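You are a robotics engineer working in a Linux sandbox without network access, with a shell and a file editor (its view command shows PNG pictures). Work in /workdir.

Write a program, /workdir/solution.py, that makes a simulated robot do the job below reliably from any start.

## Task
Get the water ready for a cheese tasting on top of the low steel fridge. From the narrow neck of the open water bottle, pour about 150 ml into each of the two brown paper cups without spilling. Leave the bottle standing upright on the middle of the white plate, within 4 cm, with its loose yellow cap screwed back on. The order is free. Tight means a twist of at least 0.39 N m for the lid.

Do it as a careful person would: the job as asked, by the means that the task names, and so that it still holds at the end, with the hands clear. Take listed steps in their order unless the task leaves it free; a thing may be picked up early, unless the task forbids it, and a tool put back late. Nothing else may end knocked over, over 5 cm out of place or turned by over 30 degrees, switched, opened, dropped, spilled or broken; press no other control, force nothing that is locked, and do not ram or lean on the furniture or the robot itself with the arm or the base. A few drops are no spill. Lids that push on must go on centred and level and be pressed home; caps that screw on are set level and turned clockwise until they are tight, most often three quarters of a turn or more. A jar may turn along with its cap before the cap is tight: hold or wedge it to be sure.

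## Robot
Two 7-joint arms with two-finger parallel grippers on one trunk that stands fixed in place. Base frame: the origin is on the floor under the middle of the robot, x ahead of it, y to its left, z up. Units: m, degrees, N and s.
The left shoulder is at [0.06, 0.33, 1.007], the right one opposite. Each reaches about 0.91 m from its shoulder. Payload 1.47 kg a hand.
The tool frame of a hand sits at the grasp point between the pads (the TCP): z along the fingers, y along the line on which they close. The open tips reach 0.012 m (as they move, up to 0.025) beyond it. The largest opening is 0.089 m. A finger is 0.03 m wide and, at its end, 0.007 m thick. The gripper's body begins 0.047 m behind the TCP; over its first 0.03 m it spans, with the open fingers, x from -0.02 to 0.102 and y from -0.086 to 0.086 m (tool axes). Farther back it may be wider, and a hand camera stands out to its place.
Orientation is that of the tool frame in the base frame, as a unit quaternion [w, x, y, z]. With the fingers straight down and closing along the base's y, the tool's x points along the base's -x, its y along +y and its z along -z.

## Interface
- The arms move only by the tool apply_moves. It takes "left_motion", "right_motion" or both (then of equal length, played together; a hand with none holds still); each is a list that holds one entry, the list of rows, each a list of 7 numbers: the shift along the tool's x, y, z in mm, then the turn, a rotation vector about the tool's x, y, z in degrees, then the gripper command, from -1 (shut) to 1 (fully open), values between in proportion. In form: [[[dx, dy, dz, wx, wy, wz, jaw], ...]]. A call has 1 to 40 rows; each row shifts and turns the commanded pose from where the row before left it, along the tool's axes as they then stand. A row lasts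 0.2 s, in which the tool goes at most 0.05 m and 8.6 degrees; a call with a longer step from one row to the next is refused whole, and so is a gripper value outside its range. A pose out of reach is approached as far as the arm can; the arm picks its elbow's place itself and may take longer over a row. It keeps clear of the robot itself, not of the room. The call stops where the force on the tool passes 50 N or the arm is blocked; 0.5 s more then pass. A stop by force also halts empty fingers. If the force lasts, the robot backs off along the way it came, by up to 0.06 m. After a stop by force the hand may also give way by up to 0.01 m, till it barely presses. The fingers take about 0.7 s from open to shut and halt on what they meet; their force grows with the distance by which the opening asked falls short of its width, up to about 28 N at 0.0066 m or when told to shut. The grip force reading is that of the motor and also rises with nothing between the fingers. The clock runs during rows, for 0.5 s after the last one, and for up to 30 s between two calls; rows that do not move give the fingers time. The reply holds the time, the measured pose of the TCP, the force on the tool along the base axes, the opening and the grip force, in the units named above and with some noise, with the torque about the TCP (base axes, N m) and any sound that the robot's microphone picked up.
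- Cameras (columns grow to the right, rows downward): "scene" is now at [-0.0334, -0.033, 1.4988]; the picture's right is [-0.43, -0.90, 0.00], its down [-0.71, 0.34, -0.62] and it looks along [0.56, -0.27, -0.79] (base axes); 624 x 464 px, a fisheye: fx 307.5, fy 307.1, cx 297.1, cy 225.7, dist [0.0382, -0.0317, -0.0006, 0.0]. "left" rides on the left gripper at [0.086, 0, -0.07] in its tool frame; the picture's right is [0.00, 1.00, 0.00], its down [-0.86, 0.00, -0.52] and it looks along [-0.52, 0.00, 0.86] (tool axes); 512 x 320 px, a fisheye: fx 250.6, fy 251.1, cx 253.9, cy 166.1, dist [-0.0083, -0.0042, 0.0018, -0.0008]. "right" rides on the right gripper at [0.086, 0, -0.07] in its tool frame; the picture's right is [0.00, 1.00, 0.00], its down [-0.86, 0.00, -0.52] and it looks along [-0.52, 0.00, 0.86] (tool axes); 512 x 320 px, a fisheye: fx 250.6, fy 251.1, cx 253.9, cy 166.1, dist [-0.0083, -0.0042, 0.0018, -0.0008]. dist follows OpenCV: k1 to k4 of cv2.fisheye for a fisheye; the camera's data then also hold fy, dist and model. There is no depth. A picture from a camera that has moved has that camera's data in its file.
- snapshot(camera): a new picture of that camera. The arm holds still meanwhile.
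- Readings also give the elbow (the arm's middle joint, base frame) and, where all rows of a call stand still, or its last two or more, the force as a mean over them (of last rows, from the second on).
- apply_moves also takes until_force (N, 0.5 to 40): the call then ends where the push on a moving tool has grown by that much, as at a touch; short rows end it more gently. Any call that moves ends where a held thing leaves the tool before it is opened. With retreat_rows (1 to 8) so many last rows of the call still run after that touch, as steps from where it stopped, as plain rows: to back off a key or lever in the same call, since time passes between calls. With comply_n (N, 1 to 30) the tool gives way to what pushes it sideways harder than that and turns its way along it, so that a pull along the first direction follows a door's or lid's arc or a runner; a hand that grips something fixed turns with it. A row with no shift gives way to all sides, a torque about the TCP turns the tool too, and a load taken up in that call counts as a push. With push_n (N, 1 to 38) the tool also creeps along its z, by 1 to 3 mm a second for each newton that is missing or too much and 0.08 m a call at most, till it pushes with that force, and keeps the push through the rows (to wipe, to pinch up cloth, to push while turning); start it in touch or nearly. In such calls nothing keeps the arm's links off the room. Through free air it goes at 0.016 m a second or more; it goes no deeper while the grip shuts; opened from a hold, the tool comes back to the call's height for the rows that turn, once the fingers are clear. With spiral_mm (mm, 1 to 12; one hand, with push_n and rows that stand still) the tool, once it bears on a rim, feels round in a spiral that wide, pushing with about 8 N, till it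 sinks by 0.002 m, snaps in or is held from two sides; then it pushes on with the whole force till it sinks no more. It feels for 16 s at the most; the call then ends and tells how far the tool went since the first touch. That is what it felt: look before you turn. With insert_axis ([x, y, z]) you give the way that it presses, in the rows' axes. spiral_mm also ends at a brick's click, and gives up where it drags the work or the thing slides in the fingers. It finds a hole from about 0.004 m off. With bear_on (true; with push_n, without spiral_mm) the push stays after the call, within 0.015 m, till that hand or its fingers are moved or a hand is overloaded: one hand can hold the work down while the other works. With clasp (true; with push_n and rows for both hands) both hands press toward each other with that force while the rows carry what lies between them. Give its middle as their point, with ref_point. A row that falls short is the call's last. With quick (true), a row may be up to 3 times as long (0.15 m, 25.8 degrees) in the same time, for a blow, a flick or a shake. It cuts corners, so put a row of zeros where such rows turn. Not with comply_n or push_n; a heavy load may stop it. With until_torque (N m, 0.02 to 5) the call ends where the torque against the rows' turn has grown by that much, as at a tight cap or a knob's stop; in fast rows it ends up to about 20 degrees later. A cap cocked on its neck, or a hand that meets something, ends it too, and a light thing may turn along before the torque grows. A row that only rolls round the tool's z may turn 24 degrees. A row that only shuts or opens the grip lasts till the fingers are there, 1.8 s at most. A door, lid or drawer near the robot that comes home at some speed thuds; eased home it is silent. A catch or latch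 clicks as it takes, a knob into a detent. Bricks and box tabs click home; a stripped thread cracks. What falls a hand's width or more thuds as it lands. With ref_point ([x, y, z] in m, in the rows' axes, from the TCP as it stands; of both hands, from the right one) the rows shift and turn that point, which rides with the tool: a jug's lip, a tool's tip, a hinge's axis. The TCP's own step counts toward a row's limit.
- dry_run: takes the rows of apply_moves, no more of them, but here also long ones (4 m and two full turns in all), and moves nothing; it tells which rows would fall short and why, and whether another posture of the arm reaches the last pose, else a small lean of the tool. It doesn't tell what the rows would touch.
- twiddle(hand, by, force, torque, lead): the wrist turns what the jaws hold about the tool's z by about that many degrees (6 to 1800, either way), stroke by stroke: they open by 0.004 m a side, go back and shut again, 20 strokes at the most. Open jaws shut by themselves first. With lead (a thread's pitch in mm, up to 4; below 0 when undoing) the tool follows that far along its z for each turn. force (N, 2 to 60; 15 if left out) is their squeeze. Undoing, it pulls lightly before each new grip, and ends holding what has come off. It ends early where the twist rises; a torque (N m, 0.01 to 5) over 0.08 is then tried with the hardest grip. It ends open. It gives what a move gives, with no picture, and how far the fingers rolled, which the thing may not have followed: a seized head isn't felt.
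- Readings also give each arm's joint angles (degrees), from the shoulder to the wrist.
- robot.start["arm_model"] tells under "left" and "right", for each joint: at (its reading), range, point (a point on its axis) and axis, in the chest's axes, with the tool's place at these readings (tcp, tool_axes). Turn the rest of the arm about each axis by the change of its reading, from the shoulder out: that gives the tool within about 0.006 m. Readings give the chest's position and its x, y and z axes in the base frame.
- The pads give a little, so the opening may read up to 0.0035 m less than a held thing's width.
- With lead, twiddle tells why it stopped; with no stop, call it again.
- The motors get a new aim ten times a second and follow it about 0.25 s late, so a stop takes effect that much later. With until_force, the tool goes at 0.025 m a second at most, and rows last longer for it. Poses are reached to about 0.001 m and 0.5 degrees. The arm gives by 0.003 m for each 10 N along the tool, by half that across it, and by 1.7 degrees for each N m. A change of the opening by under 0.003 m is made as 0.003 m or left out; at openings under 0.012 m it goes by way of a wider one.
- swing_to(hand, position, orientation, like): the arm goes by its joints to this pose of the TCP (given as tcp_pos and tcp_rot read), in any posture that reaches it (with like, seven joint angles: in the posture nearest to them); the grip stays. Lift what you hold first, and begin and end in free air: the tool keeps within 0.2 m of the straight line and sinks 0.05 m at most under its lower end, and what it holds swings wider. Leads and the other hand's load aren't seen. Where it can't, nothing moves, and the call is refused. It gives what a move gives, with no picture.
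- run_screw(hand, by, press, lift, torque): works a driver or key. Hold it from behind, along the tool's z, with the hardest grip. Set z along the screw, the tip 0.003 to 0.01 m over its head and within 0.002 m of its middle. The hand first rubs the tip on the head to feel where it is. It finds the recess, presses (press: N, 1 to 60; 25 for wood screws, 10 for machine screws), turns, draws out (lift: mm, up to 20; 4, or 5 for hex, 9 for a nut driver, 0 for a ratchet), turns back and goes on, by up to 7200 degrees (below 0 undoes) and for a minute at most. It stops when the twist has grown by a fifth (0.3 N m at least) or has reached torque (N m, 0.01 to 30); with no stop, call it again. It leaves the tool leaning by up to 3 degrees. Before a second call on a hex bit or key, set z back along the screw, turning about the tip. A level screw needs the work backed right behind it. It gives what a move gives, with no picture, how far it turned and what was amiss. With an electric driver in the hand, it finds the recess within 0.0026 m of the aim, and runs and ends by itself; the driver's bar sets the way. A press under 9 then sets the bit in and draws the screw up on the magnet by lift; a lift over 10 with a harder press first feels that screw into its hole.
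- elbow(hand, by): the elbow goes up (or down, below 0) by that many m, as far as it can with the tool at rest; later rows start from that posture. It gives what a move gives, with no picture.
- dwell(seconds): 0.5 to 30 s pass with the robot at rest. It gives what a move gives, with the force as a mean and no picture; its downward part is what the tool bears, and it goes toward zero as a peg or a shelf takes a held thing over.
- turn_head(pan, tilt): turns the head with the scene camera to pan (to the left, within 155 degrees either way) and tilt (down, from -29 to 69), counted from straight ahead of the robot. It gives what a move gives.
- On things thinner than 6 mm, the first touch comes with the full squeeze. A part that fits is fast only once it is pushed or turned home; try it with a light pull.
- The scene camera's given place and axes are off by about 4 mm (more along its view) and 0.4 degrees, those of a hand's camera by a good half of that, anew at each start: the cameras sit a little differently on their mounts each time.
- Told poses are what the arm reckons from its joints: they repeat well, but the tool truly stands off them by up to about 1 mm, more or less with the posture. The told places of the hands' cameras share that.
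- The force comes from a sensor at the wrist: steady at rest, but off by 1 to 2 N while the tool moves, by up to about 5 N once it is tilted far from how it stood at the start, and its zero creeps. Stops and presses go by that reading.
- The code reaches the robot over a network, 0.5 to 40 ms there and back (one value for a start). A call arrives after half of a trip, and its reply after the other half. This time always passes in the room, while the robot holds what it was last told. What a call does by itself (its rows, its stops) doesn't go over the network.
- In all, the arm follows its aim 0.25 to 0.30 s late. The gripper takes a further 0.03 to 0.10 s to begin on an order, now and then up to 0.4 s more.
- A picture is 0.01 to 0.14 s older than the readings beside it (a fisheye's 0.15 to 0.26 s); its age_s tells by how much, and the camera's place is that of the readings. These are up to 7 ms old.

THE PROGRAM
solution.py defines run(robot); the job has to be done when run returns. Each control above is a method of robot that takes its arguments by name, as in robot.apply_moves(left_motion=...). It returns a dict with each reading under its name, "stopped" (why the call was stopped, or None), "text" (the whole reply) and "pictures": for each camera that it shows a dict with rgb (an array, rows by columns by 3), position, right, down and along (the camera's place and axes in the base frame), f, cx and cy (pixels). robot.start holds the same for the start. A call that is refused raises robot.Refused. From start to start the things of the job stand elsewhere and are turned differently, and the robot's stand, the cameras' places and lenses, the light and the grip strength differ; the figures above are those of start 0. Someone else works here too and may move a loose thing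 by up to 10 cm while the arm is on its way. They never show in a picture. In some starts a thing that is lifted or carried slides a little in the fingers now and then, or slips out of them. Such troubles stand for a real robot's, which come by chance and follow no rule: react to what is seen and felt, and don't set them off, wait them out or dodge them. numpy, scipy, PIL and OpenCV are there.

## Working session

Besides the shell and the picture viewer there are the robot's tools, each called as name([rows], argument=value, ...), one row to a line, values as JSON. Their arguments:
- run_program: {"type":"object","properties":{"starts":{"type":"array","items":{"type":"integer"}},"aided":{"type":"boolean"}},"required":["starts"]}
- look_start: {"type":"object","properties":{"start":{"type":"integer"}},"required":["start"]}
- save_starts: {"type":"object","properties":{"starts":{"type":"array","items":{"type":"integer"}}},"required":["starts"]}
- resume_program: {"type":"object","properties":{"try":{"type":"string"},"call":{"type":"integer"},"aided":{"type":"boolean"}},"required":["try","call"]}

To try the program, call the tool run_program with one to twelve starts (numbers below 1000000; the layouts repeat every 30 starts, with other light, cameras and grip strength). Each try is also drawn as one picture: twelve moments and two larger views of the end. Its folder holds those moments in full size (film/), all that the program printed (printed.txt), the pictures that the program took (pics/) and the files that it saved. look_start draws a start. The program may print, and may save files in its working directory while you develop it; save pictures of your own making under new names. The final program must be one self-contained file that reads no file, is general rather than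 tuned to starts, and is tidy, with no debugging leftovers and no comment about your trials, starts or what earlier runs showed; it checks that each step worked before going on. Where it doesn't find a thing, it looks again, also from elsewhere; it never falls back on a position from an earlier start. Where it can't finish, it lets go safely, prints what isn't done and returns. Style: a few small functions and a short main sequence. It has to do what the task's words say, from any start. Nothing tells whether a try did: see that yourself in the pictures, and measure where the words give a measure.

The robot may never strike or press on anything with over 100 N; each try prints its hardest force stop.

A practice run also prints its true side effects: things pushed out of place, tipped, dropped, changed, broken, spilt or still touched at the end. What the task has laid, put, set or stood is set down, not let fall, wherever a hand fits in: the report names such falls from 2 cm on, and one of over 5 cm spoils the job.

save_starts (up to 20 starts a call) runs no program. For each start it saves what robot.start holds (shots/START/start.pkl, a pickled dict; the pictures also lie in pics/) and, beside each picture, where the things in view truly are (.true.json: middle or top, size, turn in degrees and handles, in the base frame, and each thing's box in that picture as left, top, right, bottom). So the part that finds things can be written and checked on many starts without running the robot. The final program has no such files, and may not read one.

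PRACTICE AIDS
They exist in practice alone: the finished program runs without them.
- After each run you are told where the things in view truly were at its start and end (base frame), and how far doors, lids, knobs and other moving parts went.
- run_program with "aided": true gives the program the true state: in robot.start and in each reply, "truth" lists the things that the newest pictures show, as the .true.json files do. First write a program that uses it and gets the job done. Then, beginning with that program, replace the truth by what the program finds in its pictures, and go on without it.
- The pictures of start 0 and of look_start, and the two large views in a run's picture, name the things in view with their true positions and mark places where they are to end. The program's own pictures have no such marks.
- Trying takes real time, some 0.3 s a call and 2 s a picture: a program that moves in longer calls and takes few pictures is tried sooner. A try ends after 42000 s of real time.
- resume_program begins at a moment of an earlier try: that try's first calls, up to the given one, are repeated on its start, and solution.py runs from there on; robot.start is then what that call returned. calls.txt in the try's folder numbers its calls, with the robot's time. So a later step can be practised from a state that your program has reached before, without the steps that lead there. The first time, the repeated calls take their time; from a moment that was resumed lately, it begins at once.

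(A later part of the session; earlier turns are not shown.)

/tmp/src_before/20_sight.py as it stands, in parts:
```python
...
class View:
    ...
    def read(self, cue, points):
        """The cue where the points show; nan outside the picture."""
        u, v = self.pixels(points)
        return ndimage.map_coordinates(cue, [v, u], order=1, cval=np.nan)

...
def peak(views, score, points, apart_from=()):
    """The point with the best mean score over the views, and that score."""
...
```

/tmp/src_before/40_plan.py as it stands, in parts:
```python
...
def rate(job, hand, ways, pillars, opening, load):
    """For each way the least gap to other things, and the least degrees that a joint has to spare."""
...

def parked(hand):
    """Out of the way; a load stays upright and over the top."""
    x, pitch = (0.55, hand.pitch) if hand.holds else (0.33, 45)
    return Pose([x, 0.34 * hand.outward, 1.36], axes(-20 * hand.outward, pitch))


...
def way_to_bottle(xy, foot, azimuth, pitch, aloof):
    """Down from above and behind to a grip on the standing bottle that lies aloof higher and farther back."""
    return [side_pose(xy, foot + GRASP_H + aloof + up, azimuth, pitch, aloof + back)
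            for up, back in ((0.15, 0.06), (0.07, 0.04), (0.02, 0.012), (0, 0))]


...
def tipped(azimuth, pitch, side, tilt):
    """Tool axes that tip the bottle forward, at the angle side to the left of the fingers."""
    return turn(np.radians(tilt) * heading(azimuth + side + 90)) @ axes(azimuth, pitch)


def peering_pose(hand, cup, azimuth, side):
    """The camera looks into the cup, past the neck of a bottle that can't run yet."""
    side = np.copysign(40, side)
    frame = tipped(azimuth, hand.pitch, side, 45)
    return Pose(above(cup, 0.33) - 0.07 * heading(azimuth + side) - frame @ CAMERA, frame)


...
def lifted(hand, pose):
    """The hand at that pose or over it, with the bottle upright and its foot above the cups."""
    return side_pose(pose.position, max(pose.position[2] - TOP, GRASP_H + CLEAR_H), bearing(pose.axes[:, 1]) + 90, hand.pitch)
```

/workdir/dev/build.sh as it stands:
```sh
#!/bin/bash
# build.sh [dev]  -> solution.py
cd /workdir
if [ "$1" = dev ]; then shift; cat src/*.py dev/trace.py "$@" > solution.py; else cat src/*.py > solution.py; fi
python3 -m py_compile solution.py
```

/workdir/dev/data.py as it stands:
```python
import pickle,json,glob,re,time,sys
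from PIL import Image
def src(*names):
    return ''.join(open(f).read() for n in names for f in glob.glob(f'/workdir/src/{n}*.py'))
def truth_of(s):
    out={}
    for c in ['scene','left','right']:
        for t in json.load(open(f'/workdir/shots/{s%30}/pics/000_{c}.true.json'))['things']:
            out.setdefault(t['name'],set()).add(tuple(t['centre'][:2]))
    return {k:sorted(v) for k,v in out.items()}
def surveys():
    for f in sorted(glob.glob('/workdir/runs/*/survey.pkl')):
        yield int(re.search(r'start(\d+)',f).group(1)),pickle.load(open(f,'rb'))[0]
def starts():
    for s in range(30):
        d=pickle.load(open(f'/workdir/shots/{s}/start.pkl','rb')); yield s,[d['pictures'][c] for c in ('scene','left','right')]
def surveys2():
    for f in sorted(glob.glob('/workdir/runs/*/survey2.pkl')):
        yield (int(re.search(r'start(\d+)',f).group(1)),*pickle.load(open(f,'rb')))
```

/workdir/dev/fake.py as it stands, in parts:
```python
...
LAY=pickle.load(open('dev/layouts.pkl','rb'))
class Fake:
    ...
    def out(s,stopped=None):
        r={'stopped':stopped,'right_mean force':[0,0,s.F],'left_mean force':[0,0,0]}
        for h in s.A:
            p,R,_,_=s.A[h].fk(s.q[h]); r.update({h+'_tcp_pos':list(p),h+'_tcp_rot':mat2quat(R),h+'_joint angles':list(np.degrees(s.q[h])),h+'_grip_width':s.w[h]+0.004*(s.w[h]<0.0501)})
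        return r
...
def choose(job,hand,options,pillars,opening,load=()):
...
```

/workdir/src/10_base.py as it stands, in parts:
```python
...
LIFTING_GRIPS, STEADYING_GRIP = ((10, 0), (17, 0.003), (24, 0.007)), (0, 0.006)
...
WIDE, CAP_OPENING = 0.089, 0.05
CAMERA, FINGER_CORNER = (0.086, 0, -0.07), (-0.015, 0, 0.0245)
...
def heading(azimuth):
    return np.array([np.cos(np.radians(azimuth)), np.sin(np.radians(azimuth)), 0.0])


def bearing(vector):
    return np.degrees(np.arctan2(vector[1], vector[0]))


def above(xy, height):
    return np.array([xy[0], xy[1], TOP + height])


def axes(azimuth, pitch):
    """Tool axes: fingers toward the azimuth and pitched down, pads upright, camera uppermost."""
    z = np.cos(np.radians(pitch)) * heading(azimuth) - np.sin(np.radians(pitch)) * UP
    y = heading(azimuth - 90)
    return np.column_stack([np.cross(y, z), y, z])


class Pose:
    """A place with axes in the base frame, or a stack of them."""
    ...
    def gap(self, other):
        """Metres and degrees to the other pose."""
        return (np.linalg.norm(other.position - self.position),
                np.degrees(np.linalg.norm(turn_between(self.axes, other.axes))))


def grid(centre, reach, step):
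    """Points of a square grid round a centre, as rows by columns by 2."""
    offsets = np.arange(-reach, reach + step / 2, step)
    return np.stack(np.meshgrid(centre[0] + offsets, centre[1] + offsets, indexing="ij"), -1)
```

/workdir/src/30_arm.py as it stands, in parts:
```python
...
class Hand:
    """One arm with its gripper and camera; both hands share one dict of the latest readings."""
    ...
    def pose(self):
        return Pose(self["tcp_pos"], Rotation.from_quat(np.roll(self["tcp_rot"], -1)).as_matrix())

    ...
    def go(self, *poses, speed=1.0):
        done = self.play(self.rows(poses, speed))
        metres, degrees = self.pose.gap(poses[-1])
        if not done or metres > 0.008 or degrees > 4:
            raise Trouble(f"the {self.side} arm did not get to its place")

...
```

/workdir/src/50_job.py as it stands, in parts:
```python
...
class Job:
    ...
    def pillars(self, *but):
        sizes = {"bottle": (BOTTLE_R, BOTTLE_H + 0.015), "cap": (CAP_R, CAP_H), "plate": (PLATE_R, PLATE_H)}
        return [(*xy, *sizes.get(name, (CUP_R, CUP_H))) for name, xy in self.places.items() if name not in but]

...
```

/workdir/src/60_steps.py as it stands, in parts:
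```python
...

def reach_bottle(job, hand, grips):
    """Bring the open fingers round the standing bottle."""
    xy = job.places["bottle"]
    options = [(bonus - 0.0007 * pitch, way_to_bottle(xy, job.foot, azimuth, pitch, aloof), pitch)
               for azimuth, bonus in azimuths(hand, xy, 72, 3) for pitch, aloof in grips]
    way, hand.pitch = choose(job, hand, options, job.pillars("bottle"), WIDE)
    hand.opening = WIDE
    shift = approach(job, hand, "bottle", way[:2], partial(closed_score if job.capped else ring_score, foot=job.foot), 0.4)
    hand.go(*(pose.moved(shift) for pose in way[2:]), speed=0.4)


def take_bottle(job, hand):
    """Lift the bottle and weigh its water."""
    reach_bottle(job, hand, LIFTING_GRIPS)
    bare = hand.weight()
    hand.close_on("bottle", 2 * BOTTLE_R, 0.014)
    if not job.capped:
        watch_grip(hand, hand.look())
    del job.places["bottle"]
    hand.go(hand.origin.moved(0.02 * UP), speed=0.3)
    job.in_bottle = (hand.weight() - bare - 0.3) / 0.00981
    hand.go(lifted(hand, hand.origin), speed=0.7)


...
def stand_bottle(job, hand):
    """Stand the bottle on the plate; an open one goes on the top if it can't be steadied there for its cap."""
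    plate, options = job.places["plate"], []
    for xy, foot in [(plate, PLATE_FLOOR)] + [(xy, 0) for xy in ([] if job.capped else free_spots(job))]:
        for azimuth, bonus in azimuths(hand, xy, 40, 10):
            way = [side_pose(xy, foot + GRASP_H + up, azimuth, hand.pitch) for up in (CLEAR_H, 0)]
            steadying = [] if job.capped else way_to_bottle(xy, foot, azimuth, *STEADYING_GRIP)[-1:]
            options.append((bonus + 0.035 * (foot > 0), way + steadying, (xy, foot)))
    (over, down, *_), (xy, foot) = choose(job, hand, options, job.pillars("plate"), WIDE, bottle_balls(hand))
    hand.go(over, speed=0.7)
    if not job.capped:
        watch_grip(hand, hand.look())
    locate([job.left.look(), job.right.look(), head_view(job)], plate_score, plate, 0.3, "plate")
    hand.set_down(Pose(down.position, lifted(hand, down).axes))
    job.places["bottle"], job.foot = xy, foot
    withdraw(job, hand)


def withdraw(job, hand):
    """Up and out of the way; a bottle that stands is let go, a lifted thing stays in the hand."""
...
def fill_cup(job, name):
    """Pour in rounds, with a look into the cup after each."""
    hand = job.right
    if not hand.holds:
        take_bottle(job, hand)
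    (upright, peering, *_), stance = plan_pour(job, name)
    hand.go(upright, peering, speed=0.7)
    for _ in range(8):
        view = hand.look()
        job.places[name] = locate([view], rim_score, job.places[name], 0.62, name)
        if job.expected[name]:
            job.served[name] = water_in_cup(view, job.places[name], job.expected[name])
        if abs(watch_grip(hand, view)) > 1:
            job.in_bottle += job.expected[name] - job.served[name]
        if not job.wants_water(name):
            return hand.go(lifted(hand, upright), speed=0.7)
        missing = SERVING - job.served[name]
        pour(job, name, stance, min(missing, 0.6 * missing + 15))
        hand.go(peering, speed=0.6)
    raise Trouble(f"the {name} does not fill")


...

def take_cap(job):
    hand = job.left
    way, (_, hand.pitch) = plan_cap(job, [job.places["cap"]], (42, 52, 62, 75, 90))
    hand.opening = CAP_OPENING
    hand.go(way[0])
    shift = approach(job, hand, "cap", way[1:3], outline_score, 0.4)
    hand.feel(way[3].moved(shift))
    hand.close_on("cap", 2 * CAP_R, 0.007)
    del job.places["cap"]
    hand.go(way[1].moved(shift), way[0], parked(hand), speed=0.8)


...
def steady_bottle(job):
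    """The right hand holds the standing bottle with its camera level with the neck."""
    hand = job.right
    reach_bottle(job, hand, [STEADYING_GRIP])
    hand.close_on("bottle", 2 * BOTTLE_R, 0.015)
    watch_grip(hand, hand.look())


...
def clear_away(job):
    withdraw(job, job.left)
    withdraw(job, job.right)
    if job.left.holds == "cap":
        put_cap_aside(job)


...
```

```bash
cd /workdir && python3 - <<'E'
def sub(f,a,b):
    s=open(f).read(); assert s.count(a)==1,(f,a,s.count(a)); open(f,'w').write(s.replace(a,b))
sub('src/40_plan.py','''    side = np.copysign(40, side)
    frame = tipped(azimuth, hand.pitch, side, 45)
    return Pose(above(cup, 0.33) - 0.07 * heading(azimuth + side) - frame @ CAMERA, frame)
''','''    lean = 45 - hand.pitch, np.copysign(29, side)
    frame = tipped(azimuth, hand.pitch, bearing(lean), np.hypot(*lean))
    return Pose(above(cup, 0.33) - 0.07 * heading(azimuth + np.copysign(40, side)) - frame @ CAMERA, frame)
''')
E
cp -r src /tmp/srcA
(python3 dev/fake.py 0 2 23 27 16 20 24 13 > /tmp/f0.txt 2>&1 &  python3 dev/fake.py 1 2 23 27 16 20 24 13  > /tmp/f1.txt 2>&1; wait); cat /tmp/f0.txt; echo; cat /tmp/f1.txt
python3 - <<'E'
def sub(f,a,b):
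    s=open(f).read(); assert s.count(a)==1,(f,a,s.count(a)); open(f,'w').write(s.replace(a,b))
sub('src/40_plan.py','''def parked(hand):
    """Out of the way; a load stays upright and over the top."""
    x, pitch = (0.55, hand.pitch) if hand.holds else (0.33, 45)
    return Pose([x, 0.34 * hand.outward, 1.36], axes(-20 * hand.outward, pitch))
''','''def waiting(hand, pitch):
    """High over the top. Ways with a load start and end here, which keeps the arm in one posture."""
    return Pose([HUBX, 0.34 * hand.outward, HUBZ], axes(-20 * hand.outward, pitch))


def parked(hand):
    return waiting(hand, hand.pitch) if hand.holds else Pose([0.33, 0.34 * hand.outward, 1.36], axes(-20 * hand.outward, 45))
''')
sub('src/60_steps.py','''    options = [(bonus - 0.0007 * pitch, way_to_bottle(xy, job.foot, azimuth, pitch, aloof), pitch)''','''    options = [(bonus - 0.0007 * pitch, [waiting(hand, pitch), *way_to_bottle(xy, job.foot, azimuth, pitch, aloof)], pitch)''')
sub('src/60_steps.py','''    way, hand.pitch = choose(job, hand, options, job.pillars("bottle"), WIDE)
    hand.opening = WIDE
''','''    (start, *way), hand.pitch = choose(job, hand, options, job.pillars("bottle"), WIDE)
    hand.opening = WIDE
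    hand.go(start)
''')
sub('src/60_steps.py','''    hand.go(lifted(hand, hand.origin), speed=0.7)
''','''    withdraw(job, hand)
''')
sub('src/60_steps.py','''return hand.go(lifted(hand, upright), speed=0.7)''','''return hand.go(lifted(hand, upright), parked(hand), speed=0.7)''')
sub('src/60_steps.py','''        withdraw(job, job.right)
        take_cap(job)''','''        take_cap(job)''')
sub('dev/fake.py',"LAY=","import os; HUBX,HUBZ=map(float,os.environ.get('HUB','0.55,1.36').split(','))\nLAY=")
E
(HUB=0.55,1.36 python3 dev/fake.py 0 > /tmp/f0.txt 2>&1 &  HUB=0.55,1.25 python3 dev/fake.py 0 > /tmp/f1.txt 2>&1; wait); echo; cat /tmp/f0.txt; echo; cat /tmp/f1.txt
```

```text
2 reach24:21/44 pour[32 35]:33/37 ['plan', 'pour'] FAIL gap -0.037 spare -0 71s 0.5
23 reach17:60/31 pour[40 35]:48/24 pour[ 36 -50]:26/25 cap42:28/55 ['stand', 'bottle'] FAIL gap 0.013 spare 4 130s 0.5
27 reach10:82/24 pour[ 39 -35]:107/35 pour[41 80]:26/18 cap52:101/65 stand[0.49 0.19]:48/27 sw106 reach0:32/27 seat:30/59 sw124 reach10:83/24 standplate:107/30 Done. 216s 0.4
16 reach10:26/24 pour[  1 -35]:44/16 pour[ 18 -35]:56/17 cap52:64/64 standplate:22/23 sw141 reach0:47/28 seat:32/59 sw118 Done. 180s 0.4
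20 reach10:53/15 pour[  5 -35]:36/25 pour[ 33 -35]:39/26 cap52:36/45 standplate:15/37 sw103 reach0:21/30 seat:23/61 sw133 Done. 177s 0.5
24 reach10:51/35 pour[30 35]:88/33 pour[-1 35]:72/26 cap52:35/62 standplate:12/46! sw99 reach0:47/24 seat:32/59 sw114 Done. 183s 0.4
13 reach10:29/44 pour[ 19 -35]:81/51 pour[ 17 -35]:33/46 cap52:64/66 standplate:32/28 sw104 reach0:40/40 seat:21/61 sw128 Done. 177s 0.5

2 reach24:21/44 pour[ 16 -65]:16/13 pour[ 32 -35]:69/40 cap52:35/65 stand[0.53 0.16]:32/31 sw92 reach0:37/21 seat:23/62 sw141 reach10:87/25 standplate:127/25 Done. 214s 0.4
23 reach17:60/31 pour[36 50]:70/37 pour[ 20 -50]:66/23 cap42:28/55 stand[0.48 0.16]:49/24 sw130 reach0:36/10! seat:29/43 sw115 reach10:78/25 standplate:112/24 Done. 216s 0.5
27 reach10:82/24 pour[41 80]:37/18 pour[ 39 -35]:34/42 cap52:101/65 standplate:47/33 sw110 reach0:30/41 seat:22/57 sw136 Done. 184s 0.4
16 reach10:26/24 pour[ 18 -35]:64/35 pour[  1 -35]:55/16 cap52:64/64 standplate:2/44! sw104 reach0:47/28 seat:32/59 sw118 Done. 180s 0.4
20 reach10:53/15 pour[53 65]:35/23 pour[  5 -35]:37/25 cap52:36/45 standplate:8/35! sw110 reach0:21/30 seat:23/61 sw133 Done. 179s 0.5
24 reach10:51/35 pour[-1 35]:29/21 pour[30 35]:29/25 cap52:35/62 standplate:15/46 sw100 reach0:47/24 seat:32/59 sw114 Done. 185s 0.4
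13 reach10:29/44 pour[  7 -35]:26/41 pour[ 19 -35]:64/42 cap52:64/66 standplate:48/11! sw147 reach0:40/40 seat:21/61 sw128 Done. 178s 0.5

0 reach17:34/44 pour[ 24 -35]:55/28 pour[ 29 -35]:124/33 cap52:67/65 standplate:47/28 sw64 reach0:47/35 seat:31/59 sw104 Done. 193s 0.5
1 reach10:49/34 pour[57 35]:35/25 pour[21 35]:56/47 cap52:12/58! standplate:37/33 sw113 reach0:30/37 seat:31/59 sw118 Done. 191s 0.5
2 reach10:14/25 pour[42 35]:112/40 pour[ 36 -65]:36/38 cap52:35/65 stand[0.53 0.16]:32/31 sw114 reach0:21/10! seat:30/59 sw132 reach10:87/25 standplate:126/25 Done. 231s 0.5
3 reach17:29/28 pour[  9 -35]:51/27 pour[ 10 -65]:23/47 cap52:29/64 standplate:47/23 sw93 reach0:15/45 seat:21/54 sw109 Done. 191s 0.5
4 reach24:31/30 pour[ 26 -35]:103/24 pour[24 35]:54/40 cap52:33/65 standplate:40/45 sw77 reach0:10/47! seat:22/58 sw107 Done. 193s 0.4
5 reach10:31/23 pour[41 35]:195/25 pour[ 29 -35]:86/39 cap52:42/65 standplate:37/30 sw114 reach0:41/31 seat:31/58 sw124 Done. 189s 0.5
6 reach24:31/37 pour[ 34 -35]:104/33 pour[22 35]:47/53 cap52:78/63 standplate:9/44! sw78 reach0:25/12! seat:31/59 sw129 Done. 195s 0.5
7 reach17:32/28 pour[ 22 -35]:36/37 pour[  8 -35]:46/36 cap52:36/62 stand[0.43 0.16]:38/24 sw68 reach0:30/29 seat:32/60 sw135 reach10:68/24 standplate:76/20 Done. 231s 0.7
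8 reach24:22/30 pour[26 35]:54/33 pour[ 16 -50]:45/48 cap52:83/65 standplate:30/36 sw81 reach0:27/43 seat:21/56 sw116 Done. 190s 0.5
9 reach10:75/43 pour[21 35]:74/23 pour[ 22 -35]:116/49 cap52:69/65 standplate:47/28 sw86 reach0:47/33 seat:30/59 sw101 Done. 194s 0.4
10 reach10:36/23 pour[22 35]:70/23 pour[ -3 -50]:67/27 cap52:72/66 standplate:53/28 sw137 reach0:47/25 seat:30/59 sw115 Done. 191s 0.4
11 reach24:17/51 pour[ -6 -35]:48/25 pour[ 28 -35]:113/39 cap52:60/65 standplate:47/27 sw74 reach0:47/35 seat:31/58 sw104 Done. 195s 0.4
12 reach24:18/25 pour[  9 -35]:65/25 pour[-3 35]:169/34 cap52:104/64 standplate:38/26 sw75 reach0:34/30 seat:26/58 sw129 Done. 195s 0.4
13 reach10:29/50 pour[ 19 -35]:81/49 pour[  7 -35]:28/42 cap52:64/66 standplate:47/26 sw78 reach0:47/29 seat:32/58 sw111 Done. 192s 0.5
14 reach10:51/42 pour[28 35]:90/27 pour[35 35]:36/51 cap52:119/65 standplate:31/40 sw105 reach0:35/41 seat:27/59 sw114 Done. 190s 0.4
15 reach10:24/34 pour[37 35]:52/23 pour[ 12 -35]:72/28 cap52:31/65 standplate:16/48 sw95 reach0:32/41 seat:16/50 sw113 Done. 188s 0.5
16 reach17:31/25 pour[31 35]:91/22 pour[  8 -35]:47/43 cap52:64/64 standplate:47/30 sw76 reach0:32/45 seat:23/57 sw121 Done. 188s 0.4
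17 reach24:17/28 pour[ 24 -35]:95/25 pour[30 35]:149/34 cap52:100/60 standplate:13/15 sw96 reach0:16/33 seat:23/61 sw103 Done. 193s 0.5
18 reach24:29/26 pour[14 35]:124/23 pour[33 35]:48/31 cap52:46/65 standplate:30/31 sw85 reach0:26/45 seat:23/56 sw103 Done. 191s 0.4
19 reach10:44/32 pour[46 35]:217/25 pour[ 22 -35]:106/47 cap52:70/63 standplate:47/22 sw98 reach0:36/36 seat:21/50 sw133 Done. 188s 0.4
20 reach10:37/19 pour[  5 -35]:34/23 pour[ 43 -35]:80/36 cap52:36/45 standplate:9/33! sw113 reach0:36/36 seat:21/61 sw131 Done. 188s 0.5
21 reach10:31/27 pour[ 11 -35]:98/20 pour[ 20 -35]:107/50 cap52:40/65 standplate:29/43 sw104 reach0:47/37 seat:30/57 sw102 Done. 193s 0.5
22 reach24:12/30 pour[ 32 -35]:104/28 pour[16 35]:120/23 cap52:100/58 standplate:30/23 sw122 reach0:18/32 seat:22/39 sw146 Done. 192s 0.4
23 reach10:101/32 pour[30 35]:34/21 pour[36 50]:69/40 cap42:28/55 standplate:47/25 sw90 reach0:47/29 seat:33/67 sw89 Done. 195s 0.5
24 reach10:59/37 pour[40 35]:67/42 pour[ -1 -50]:81/27 cap52:35/62 standplate:29/17 sw102 reach0:22/35 seat:23/53 sw129 Done. 188s 0.4
25 reach10:84/35 pour[32 35]:48/27 pour[ 26 -35]:32/26 cap52:30/65 standplate:24/27 sw108 reach0:47/25 seat:28/60 sw111 Done. 192s 0.4
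26 reach10:116/19 pour[54 35]:60/23 pour[ 5 35]:30/27 cap52:79/64 standplate:16/36 sw103 reach0:31/25 seat:22/54 sw142 Done. 186s 0.4
27 reach10:82/24 pour[ 29 -35]:112/30 pour[-9 65]:35/50 cap52:101/65 stand[0.49 0.19]:49/27 sw107 reach0:49/27 seat:30/59 sw123 reach10:83/24 standplate:102/22 Done. 228s 0.5
28 reach10:42/15 pour[16 35]:174/26 pour[ 29 -35]:93/30 cap52:80/64 standplate:16/36 sw113 reach0:38/41 seat:16/43 sw123 Done. 187s 0.5
29 reach10:23/37 pour[  7 -35]:72/18 pour[ 50 -65]:23/10! cap52:84/65 standplate:15/40 sw93 ['reach', 'bottle'] FAIL gap -0.007 spare 0 152s 0.5

0 reach24:38/43 pour[  4 -35]:50/22 pour[ 39 -35]:107/42 cap52:67/65 standplate:10/35! sw82 reach0:45/15 seat:29/55 sw166 Done. 190s 0.5
1 reach10:49/30 pour[57 35]:35/26 pour[ 31 -35]:101/36 cap52:12/58! standplate:30/34 sw107 reach0:36/28 seat:29/63 sw116 Done. 190s 0.5
2 reach10:22/35 pour[42 35]:112/39 pour[ 56 -80]:24/32 cap52:35/65 stand[0.53 0.16]:39/38 sw119 ['reach', 'bottle'] FAIL gap -1.000 spare 0 150s 0.5
3 reach10:31/28 pour[29 35]:52/22 pour[-10 -65]:66/30 cap52:29/64 standplate:31/39 sw101 ['reach', 'bottle'] FAIL gap -0.065 spare -8 145s 0.5
4 reach10:30/28 pour[46 35]:142/25 pour[ 24 -35]:37/40 cap52:33/65 standplate:29/41 sw100 ['reach', 'bottle'] FAIL gap -0.065 spare -17 146s 0.4
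5 reach10:108/18 pour[31 35]:215/23 pour[ 29 -35]:86/34 cap52:42/65 standplate:36/29 sw114 reach0:47/30 seat:29/63 sw123 Done. 186s 0.4
6 reach10:29/26 pour[44 35]:86/35 pour[32 35]:74/40 cap52:78/63 standplate:37/14 sw99 ['reach', 'bottle'] FAIL gap -1.000 spare -6 144s 0.5
7 reach17:32/31 pour[ 52 -35]:114/34 pour[  8 -50]:32/25 cap52:36/62 stand[0.43 0.22]:46/27 sw111 reach0:31/13 seat:30/39 sw169 reach10:76/24 standplate:73/20 Done. 226s 0.7
8 reach24:22/25 pour[26 35]:32/34 pour[ 26 -65]:53/51 cap52:83/65 standplate:43/26 sw119 reach0:9/7! seat:30/58 sw172 Done. 190s 0.5
9 reach10:54/37 pour[ -9 -35]:193/24 pour[22 50]:46/45 cap52:69/65 standplate:47/33 sw87 ['reach', 'bottle'] FAIL gap -1.000 spare 0 146s 0.4
10 reach10:36/24 pour[ 12 -35]:166/22 pour[ 27 -35]:19/40 cap52:72/66 stand[ 0.47 -0.02]:61/24 sw119 ['reach', 'bottle'] FAIL gap -1.000 spare 0 143s 0.4
11 reach24:17/50 pour[ -6 -35]:37/26 pour[ 28 -35]:102/37 cap52:60/65 standplate:40/36 sw75 ['reach', 'bottle'] FAIL gap -1.000 spare -6 149s 0.4
12 reach24:18/24 pour[49 35]:102/24 pour[-3 35]:169/34 cap52:104/64 standplate:20/40 sw118 reach0:30/27 seat:30/69 sw120 Done. 190s 0.4
13 reach17:30/47 pour[ 29 -35]:75/45 pour[ 17 -35]:40/45 cap52:64/66 standplate:35/42 sw128 ['reach', 'bottle'] FAIL gap -1.000 spare -0 146s 0.5
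14 reach10:52/35 pour[28 35]:90/27 pour[35 35]:36/40 cap52:119/65 standplate:30/37 sw97 reach0:10/31! seat:26/71 sw111 Done. 187s 0.4
15 reach10:27/36 pour[37 35]:52/23 pour[ 12 -35]:72/29 cap52:31/65 standplate:19/36 sw95 reach0:33/30 seat:11/48! sw106 Done. 184s 0.5
16 reach10:32/25 pour[51 35]:218/24 pour[ 28 -35]:64/37 cap52:64/64 standplate:22/38 sw94 ['reach', 'bottle'] FAIL gap -0.025 spare -0 142s 0.4
17 reach24:17/28 pour[44 35]:112/25 pour[20 50]:88/47 cap52:100/60 standplate:11/16! sw96 reach0:20/33 seat:23/65 sw106 Done. 188s 0.5
18 reach10:30/29 pour[24 35]:118/23 pour[ 13 -35]:52/40 cap52:46/65 standplate:23/39 sw95 ['reach', 'bottle'] FAIL gap -0.060 spare -0 145s 0.4
19 reach10:45/32 pour[-14 -50]:144/20 pour[ 12 -35]:37/40 cap52:70/63 standplate:14/38 sw99 ['reach', 'bottle'] FAIL gap -0.026 spare 0 145s 0.4
20 reach10:54/19 pour[  5 -35]:42/23 pour[ 43 -35]:80/30 cap52:36/45 standplate:32/31 sw126 reach0:31/32 seat:22/65 sw114 Done. 186s 0.5
21 reach17:38/35 pour[ 1 35]:39/29 pour[  0 -50]:92/29 cap52:40/65 standplate:47/23 sw68 ['reach', 'bottle'] FAIL gap -1.000 spare -0 148s 0.5
22 reach10:12/25! pour[42 35]:101/26 pour[  6 -50]:67/43 cap52:100/58 standplate:33/40 sw117 ['reach', 'bottle'] FAIL gap -0.046 spare -1 146s 0.4
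23 reach17:100/39 pour[ 10 -35]:46/23 pour[36 50]:69/25 cap42:28/55 standplate:47/22 sw91 reach0:47/25 seat:32/65 sw95 Done. 195s 0.5
24 reach10:59/32 pour[30 35]:58/34 pour[ 9 35]:199/37 cap52:35/62 standplate:16/43 sw100 ['reach', 'bottle'] FAIL gap -0.058 spare -7 144s 0.4
25 reach10:75/33 pour[ 22 -35]:134/24 pour[ 36 -35]:31/35 cap52:30/65 standplate:37/42 sw110 ['reach', 'bottle'] FAIL gap -1.000 spare -5 148s 0.4
26 reach10:76/16 pour[54 35]:60/23 pour[ 5 35]:30/27 cap52:79/64 standplate:39/22 sw145 reach0:24/30 seat:31/75 sw120 Done. 187s 0.5
27 reach10:45/23 pour[19 35]:106/39 pour[-9 65]:35/39 cap52:101/65 standplate:17/36 sw95 reach0:34/31 seat:22/57 sw105 Done. 186s 0.4
28 reach10:62/19 pour[16 35]:169/26 pour[ 29 -35]:93/29 cap52:80/64 standplate:39/36 sw122 ['reach', 'bottle'] FAIL gap -0.006 spare 0 143s 0.4
29 reach10:25/25 pour[ 7 35]:27/18 pour[  0 -50]:54/35 cap52:84/65 standplate:15/37 sw100 ['reach', 'bottle'] FAIL gap -1.000 spare 0 148s 0.5
```

```bash
cd /workdir && python3 - <<'E'
def sub(f,a,b):
    s=open(f).read(); assert s.count(a)==1,(f,a,s.count(a)); open(f,'w').write(s.replace(a,b))
sub('src/60_steps.py','''def reach_bottle(job, hand, grips):''','''def reach_bottle(job, hand, grips, start):''')
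sub('src/60_steps.py','''[waiting(hand, pitch), *way_to_bottle''','''[start(pitch), *way_to_bottle''')
sub('src/60_steps.py','''    (start, *way), hand.pitch = choose(job, hand, options, job.pillars("bottle"), WIDE)
    hand.opening = WIDE
    hand.go(start)
''','''    (first, *way), hand.pitch = choose(job, hand, options, job.pillars("bottle"), WIDE)
    hand.opening = WIDE
    hand.go(first)
''')
sub('src/60_steps.py','reach_bottle(job, hand, LIFTING_GRIPS)','reach_bottle(job, hand, LIFTING_GRIPS, partial(waiting, hand))')
sub('src/60_steps.py','reach_bottle(job, hand, [STEADYING_GRIP])','reach_bottle(job, hand, [STEADYING_GRIP], lambda pitch: parked(hand))')
E
cat > /tmp/summ.py <<'E'
import sys,re,numpy as np
for f in sys.argv[1:]:
    L=open(f).read().strip().split('\n'); out={}
    for l in L:
        seen={}
        for k,g,s in re.findall(r'(reach0|reach|pour|cap|stand|seat)[^:]*:(-?\d+)/(-?\d+)',l):
            out.setdefault(k,[]).append((int(g),int(s)))
    print(f,'fail',[l.split()[0] for l in L if 'Done.' not in l],'carry',sum('stand[' in l for l in L),'tight',sum(l.count('!') for l in L),' '.join(f'{k}:{np.percentile(np.array(v)[:,0],5):.0f}/{np.percentile(np.array(v)[:,1],5):.0f}' for k,v in out.items()))
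E
for a in "0.55,1.36 0.6,1.36" "0.5,1.36 0.55,1.42"; do for h in $a; do HUB=$h python3 dev/fake.py 0 > /tmp/f_$h.txt 2>&1 & done; wait; done; python3 /tmp/summ.py /tmp/f_*.txt; cat /tmp/f_0.55,1.36.txt
```

```text
/tmp/f_0.5,1.36.txt fail [] carry 3 tight 5 reach:17/17 pour:30/23 cap:28/56 stand:14/22 reach0:19/24 seat:16/49
/tmp/f_0.55,1.36.txt fail [] carry 3 tight 6 reach:16/19 pour:30/21 cap:28/56 stand:11/19 reach0:19/24 seat:16/49
/tmp/f_0.55,1.42.txt fail ['3'] carry 2 tight 5 reach:17/17 pour:31/23 cap:29/56 stand:10/18 reach0:19/24 seat:15/35
/tmp/f_0.6,1.36.txt fail [] carry 5 tight 4 reach:17/20 pour:33/22 cap:28/56 stand:11/20 reach0:24/20 seat:21/48
0 reach17:34/44 pour[ 24 -35]:55/28 pour[ 29 -35]:124/33 cap52:67/65 standplate:47/28 sw64 reach0:50/28 seat:27/58 sw135 Done. 192s 0.5
1 reach10:49/34 pour[57 35]:35/25 pour[21 35]:56/47 cap52:12/58! standplate:37/33 sw113 reach0:28/36 seat:32/59 sw119 Done. 190s 0.5
2 reach10:14/25 pour[42 35]:112/40 pour[ 36 -65]:36/38 cap52:35/65 stand[0.53 0.16]:32/31 sw114 reach0:37/21 seat:23/62 sw141 reach10:87/25 standplate:126/25 Done. 227s 0.5
3 reach17:29/28 pour[  9 -35]:51/27 pour[ 10 -65]:23/47 cap52:29/64 standplate:47/23 sw93 reach0:54/38 seat:21/54 sw130 Done. 190s 0.5
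4 reach24:31/30 pour[ 26 -35]:103/24 pour[24 35]:54/40 cap52:33/65 standplate:40/45 sw77 reach0:37/39 seat:21/58 sw130 Done. 192s 0.4
5 reach10:31/23 pour[41 35]:195/25 pour[ 29 -35]:86/39 cap52:42/65 standplate:37/30 sw114 reach0:29/27 seat:29/58 sw125 Done. 188s 0.4
6 reach24:31/37 pour[ 34 -35]:104/33 pour[22 35]:47/53 cap52:78/63 standplate:9/44! sw78 reach0:49/33 seat:21/57 sw136 Done. 191s 0.4
7 reach17:32/28 pour[ 22 -35]:36/37 pour[  8 -35]:46/36 cap52:36/62 stand[0.43 0.16]:38/24 sw68 reach0:38/24 seat:29/39 sw100 reach10:68/24 standplate:76/20 Done. 229s 0.7
8 reach24:22/30 pour[26 35]:54/33 pour[ 16 -50]:45/48 cap52:83/65 standplate:30/36 sw81 reach0:41/33 seat:27/58 sw129 Done. 193s 0.5
9 reach10:75/43 pour[21 35]:74/23 pour[ 22 -35]:116/49 cap52:69/65 standplate:47/28 sw86 reach0:47/28 seat:31/59 sw93 Done. 193s 0.4
10 reach10:36/23 pour[22 35]:70/23 pour[ -3 -50]:67/27 cap52:72/66 standplate:53/28 sw137 reach0:31/31 seat:11/51! sw136 Done. 188s 0.4
11 reach24:17/51 pour[ -6 -35]:48/25 pour[ 28 -35]:113/39 cap52:60/65 standplate:47/27 sw74 reach0:73/33 seat:22/52 sw136 Done. 191s 0.4
12 reach24:18/25 pour[  9 -35]:65/25 pour[-3 35]:169/34 cap52:104/64 standplate:38/26 sw75 reach0:18/33 seat:28/59 sw121 Done. 193s 0.4
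13 reach10:29/50 pour[ 19 -35]:81/49 pour[  7 -35]:28/42 cap52:64/66 standplate:47/26 sw78 reach0:40/40 seat:21/61 sw128 Done. 188s 0.5
14 reach10:51/42 pour[28 35]:90/27 pour[35 35]:36/51 cap52:119/65 standplate:31/40 sw105 reach0:59/33 seat:23/57 sw132 Done. 187s 0.4
15 reach10:24/34 pour[37 35]:52/23 pour[ 12 -35]:72/28 cap52:31/65 standplate:16/48 sw95 reach0:27/41 seat:11/48! sw136 Done. 187s 0.5
16 reach17:31/25 pour[31 35]:91/22 pour[  8 -35]:47/43 cap52:64/64 standplate:47/30 sw76 reach0:47/28 seat:32/59 sw118 Done. 190s 0.4
17 reach24:17/28 pour[ 24 -35]:95/25 pour[30 35]:149/34 cap52:100/60 standplate:13/15 sw96 reach0:47/28 seat:32/58 sw119 Done. 195s 0.5
18 reach24:29/26 pour[14 35]:124/23 pour[33 35]:48/31 cap52:46/65 standplate:30/31 sw85 reach0:47/30 seat:30/59 sw109 Done. 193s 0.4
19 reach10:44/32 pour[46 35]:217/25 pour[ 22 -35]:106/47 cap52:70/63 standplate:47/22 sw98 reach0:47/26 seat:28/59 sw118 Done. 190s 0.4
20 reach10:37/19 pour[  5 -35]:34/23 pour[ 43 -35]:80/36 cap52:36/45 standplate:9/33! sw113 reach0:21/30 seat:23/61 sw133 Done. 188s 0.5
21 reach10:31/27 pour[ 11 -35]:98/20 pour[ 20 -35]:107/50 cap52:40/65 standplate:29/43 sw104 reach0:65/32 seat:21/55 sw137 Done. 189s 0.5
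22 reach24:12/30 pour[ 32 -35]:104/28 pour[16 35]:120/23 cap52:100/58 standplate:30/23 sw122 reach0:53/30 seat:24/50 sw137 Done. 192s 0.4
23 reach10:101/32 pour[30 35]:34/21 pour[36 50]:69/40 cap42:28/55 standplate:47/25 sw90 reach0:47/27 seat:29/59 sw92 Done. 194s 0.5
24 reach10:59/37 pour[40 35]:67/42 pour[ -1 -50]:81/27 cap52:35/62 standplate:29/17 sw102 reach0:47/24 seat:32/59 sw114 Done. 191s 0.4
25 reach10:84/35 pour[32 35]:48/27 pour[ 26 -35]:32/26 cap52:30/65 standplate:24/27 sw108 reach0:56/34 seat:22/56 sw136 Done. 189s 0.4
26 reach10:116/19 pour[54 35]:60/23 pour[ 5 35]:30/27 cap52:79/64 standplate:16/36 sw103 reach0:16/34 seat:28/58 sw120 Done. 188s 0.4
27 reach10:82/24 pour[ 29 -35]:112/30 pour[-9 65]:35/50 cap52:101/65 stand[0.49 0.19]:49/27 sw107 reach0:32/27 seat:30/59 sw124 reach10:83/24 standplate:102/22 Done. 227s 0.4
28 reach10:42/15 pour[16 35]:174/26 pour[ 29 -35]:93/30 cap52:80/64 standplate:16/36 sw113 reach0:47/29 seat:31/56 sw116 Done. 189s 0.4
29 reach10:23/37 pour[  7 -35]:72/18 pour[ 50 -65]:23/10! cap52:84/65 standplate:15/40 sw93 reach0:47/24 seat:30/59 sw98 Done. 195s 0.5
```

```bash
cd /workdir && sed -i 's/Pose(\[HUBX, 0.34 \* hand.outward, HUBZ\]/Pose([0.53, 0.34 * hand.outward, 1.36]/' src/40_plan.py && grep -n "0.53" src/40_plan.py && cat > dev/trace.py <<'E'


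import time, pickle, sys, traceback
KNOWN = {}
np.set_printoptions(precision=4, suppress=True, linewidth=250)
LOG = open('log.txt', 'w'); SPY = None; VIEWS = []; STATE = []
def log(*a):
    print(f"[{SPY.n} {SPY.last['clock']:.0f}s]", *a, file=LOG, flush=True)
class Spy:
    def __init__(s, robot):
        s.r = robot; s.start = robot.start; s.Refused = robot.Refused; s.note(robot.start); s.n = 0; s.last = dict(robot.start); s.t0 = time.time()
    def note(s, r):
        for n in set(t['name'] for t in r.get('truth', [])): KNOWN[n] = [t for t in r['truth'] if t['name'] == n]
    def __getattr__(s, name):
        def f(**kw):
            try: r = getattr(s.r, name)(**kw)
            except s.Refused as e:
                log(name, 'REFUSED', str(e)[:300]); raise
            s.note(r); s.n += 1; s.last.update(r)
            if name == 'dry_run':
                if 'fall short' in r['text']: log('dry', r['text'][:200])
            elif name == 'snapshot':
                VIEWS.append((s.n, kw['camera'], {k: v for k, v in s.last.items() if k not in ('pictures', 'text', 'arm_model')}, r['pictures'][kw['camera']], sys._getframe(2).f_code.co_name))
            else:
                ex = [l for l in r['text'].split('\n') if l and not l.startswith(('left_', 'right_', 'chest', 'head', 'clock', 'left joints', 'right joints'))]
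                if ex or r.get('stopped') or name == 'swing_to': log(name, ex)
            return r
        return f
def tr(name):
    return [(t['centre'], t.get('tilt'), t.get('yaw')) for t in KNOWN.get(name, [])]
def traced(name, show, owner=None):
    inner = getattr(owner, name) if owner else globals()[name]
    def f(*a, **k):
        try: r = inner(*a, **k)
        except Exception as e:
            log(name, 'RAISED', repr(e)); raise
        if show: log(name, *show(r, *a))
        return r
    if owner: setattr(owner, name, f)
    else: globals()[name] = f
def hs(h): return (h.side, h['tcp_pos'], 'F', h['contact_force'], 'w', h['grip_width'], h['finger_force'], 'q', np.round(h['joint angles']))
def hook_locate():
    global locate
    inner = locate
    def locate(views, score, guess, least, name):
        r, q = peak(views, score, grid(guess, 0.03, 0.0015))
        log('locate', name, r, round(float(q), 2), 'guess', guess, tr({'cap': 'lid', 'plate': 'tasting plate', 'bottle': 'water bottle', 'neck': 'water bottle'}.get(name, 'paper cup')))
        return inner(views, score, guess, least, name)
hook_locate()
def hook_go():
    inner = Hand.go
    def go(self, *poses, speed=1.0):
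        try: inner(self, *poses, speed=speed)
        except Trouble:
            log('GO FAILED', sys._getframe(1).f_code.co_name, np.round(self.pose.gap(poses[-1]), 3), poses[-1].position, *hs(self)); raise
    Hand.go = go
hook_go()
def show_choice(r, job, hand, options, pillars, opening, load=()):
    g, s = rate(job, hand, [r[0]], pillars, opening, load)
    return [hand.side, r[1], 'az', round(bearing(r[0][-1].axes[:, 1]) + 90), 'gap', round(g[0] * 1000), 'spare', round(s[0]), 'from', np.round(hand['joint angles'])]
def state(job):
    STATE.append((SPY.n, {k: (dict(v) if isinstance(v, dict) else v) for k, v in vars(job).items() if k not in ('left', 'right')},
                  {h.side: {k: (vars(v) if isinstance(v, Pose) else v) for k, v in vars(h).items() if k not in ('robot', 'readings')} for h in (job.left, job.right)}))
    return []
traced('find_things', lambda r, *a: [{k: (v[0].round(3).tolist(), round(float(v[1]), 2)) for k, v in r.items()}])
traced('survey', lambda r, job: ['front', round(job.front, 3), 'clutter', job.clutter.n, *state(job)])
traced('choose', show_choice)
traced('ring_in_hand', lambda r, view, frame, guess: [((r[0] - guess) @ frame * 1000).round(1), round(float(r[1]), 2), tr('water bottle')])
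traced('watch_grip', lambda r, hand, view: ['swing', round(r, 1), 'pitch', round(hand.pitch, 1)] )
traced('water_in_cup', lambda r, view, xy, e: [round(r), 'expected', round(e)])
traced('pour', lambda r, job, name, stance, amount: [round(amount), 'left', round(job.in_bottle)])
traced('take_bottle', lambda r, job, hand: [round(job.in_bottle), *hs(hand), *state(job)])
traced('fill_cup', lambda r, job, name: ['weight', round(job.right['contact_force'][2], 2), *state(job)])
traced('take_cap', lambda r, job: [tr('lid'), *state(job)])
traced('stand_bottle', lambda r, job, hand: [tr('water bottle'), *state(job)])
traced('steady_bottle', lambda r, job: state(job))
traced('seat_cap', lambda r, job: state(job))
traced('close_on', lambda r, hand, *a: hs(hand), Hand)
traced('let_go', lambda r, hand: [*hs(hand), tr('lid'), tr('water bottle')], Hand)
traced('feel', lambda r, hand, pose: [r, *hs(hand)], Hand)
traced('swing', lambda r, hand, *a: hs(hand), Hand)
traced('cap_height', lambda r, job: [round(r * 1000, 1), tr('lid')])
traced('screw_cap', lambda r, job: [tr('lid'), tr('water bottle'), *state(job)])
_run = run
def run(robot):
    global SPY
    SPY = Spy(robot)
    try: _run(SPY)
    except Exception:
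        log(traceback.format_exc()); raise
    finally:
        log('end real', round(time.time() - SPY.t0)); pickle.dump(VIEWS, open('views.pkl', 'wb')); pickle.dump(STATE, open('state.pkl', 'wb'))
E
dev/build.sh dev && cp -r src /tmp/srcB && cat > /tmp/smoke.py <<'E'
import sys,os; sys.path.insert(0,'/workdir/dev'); os.chdir('/workdir')
import fake; fake.ORDER=0; fake.L=fake.LAY[7]
g=vars(fake); os.chdir('/tmp'); 
g['choose']=g['_choose']; g['peak']=lambda *a:(fake.np.zeros(2),1)
exec(open('/workdir/dev/trace.py').read(),g); os.chdir('/workdir')
F=fake.Fake(7); o=F.out
F.out=lambda st=None:{**o(st),'text':'','clock':F.t}
g['run'](F); print(open('/tmp/log.txt').read()[-2500:])
E
python3 /tmp/smoke.py; rm -f views.pkl state.pkl
```

```text
88:    return Pose([0.53, 0.34 * hand.outward, 1.36], axes(-20 * hand.outward, pitch))
Done.
72s] screw_cap [] []
[70 176s] swing_to []
[70 176s] swing left [np.float64(0.32999999999999985), np.float64(0.33999999999999975), np.float64(1.36)] F [0.0, 0.0, 0.0] w 0.054000000000000006 0.1 q [ 24. -54. -13. 107.  -5.  81.  -9.]
[71 177s] let_go right [np.float64(0.43340073551326136), np.float64(0.18403000150126192), np.float64(0.994)] F [0.0, 0.0, 0.0] w 0.089 0.0 q [  38.   17.    3.  123.  129.   61. -151.] [] []
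[73 182s] swing_to []
[73 182s] swing right [np.float64(0.3300000000000005), np.float64(-0.33999999999999997), np.float64(1.36)] F [0.0, 0.0, 0.0] w 0.089 0.0 q [ -9. -49.  -6. 106.  19.  84. -30.]
[79 192s] find_things {'first cup': ([0.536, -0.03], 2.0), 'second cup': ([0.612, -0.256], 2.0), 'plate': ([0.535, 0.416], 2.0), 'bottle': ([0.434, 0.19], 2.0)}
[79 192s] survey front 0.374 clutter 597
[80 192s] choose left 10 az -78 gap 70 spare 25 from [ 23. -54. -13. 107.  -4.  81. -10.]
[82 196s] locate bottle [0. 0.] 1.0 guess [0.434 0.19 ] []
[83 197s] locate bottle [0. 0.] 1.0 guess [0.434 0.19 ] []
[86 200s] close_on left [np.float64(0.4340000000000001), np.float64(0.18999999999999995), np.float64(0.9880000000000004)] F [0.0, 0.0, 0.0] w 0.054000000000000006 0.1 q [ 74. -85. -88. 156. -11.  28. -79.]
[89 205s] take_bottle -31 left [np.float64(0.5300000000000025), np.float64(0.3400000000000024), np.float64(1.3599999999999992)] F [0.0, 0.0, 0.0] w 0.054000000000000006 0.1 q [ 40. -44. -32. 127.  -1.  13. -21.]
[90 205s] choose left (array([0.535, 0.416]), 0.009) az 20 gap 77 spare 20 from [ 40. -44. -32. 127.  -1.  13. -21.]
[91 208s] locate plate [0. 0.] 1.0 guess [0.535 0.416] []
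[93 212s] apply_moves []
[93 212s] feel True left [np.float64(0.5349999987150824), np.float64(0.4160000005346741), np.float64(1.0033043521285578)] F [0.0, 0.0, 0.0] w 0.054000000000000006 0.1 q [-35.  10.  39. 160.  25. -71. -11.]
[94 213s] let_go left [np.float64(0.5349999987150824), np.float64(0.4160000005346741), np.float64(1.0033043521285578)] F [0.0, 0.0, 0.0] w 0.089 0.1 q [-35.  10.  39. 160.  25. -71. -11.] [] []
[96 218s] swing_to []
[96 218s] swing left [np.float64(0.32999999999999985), np.float64(0.33999999999999975), np.float64(1.36)] F [0.0, 0.0, 0.0] w 0.089 0.1 q [ 24. -54. -13. 107.  -5.  81.  -9.]
[96 218s] stand_bottle []
[102 228s] find_things {'first cup': ([0.536, -0.03], 2.0), 'second cup': ([0.612, -0.256], 2.0), 'plate': ([0.535, 0.416], 2.0), 'bottle': ([0.535, 0.416], 2.0)}
[102 228s] survey front 0.374 clutter 597
[102 228s] end real 6
```

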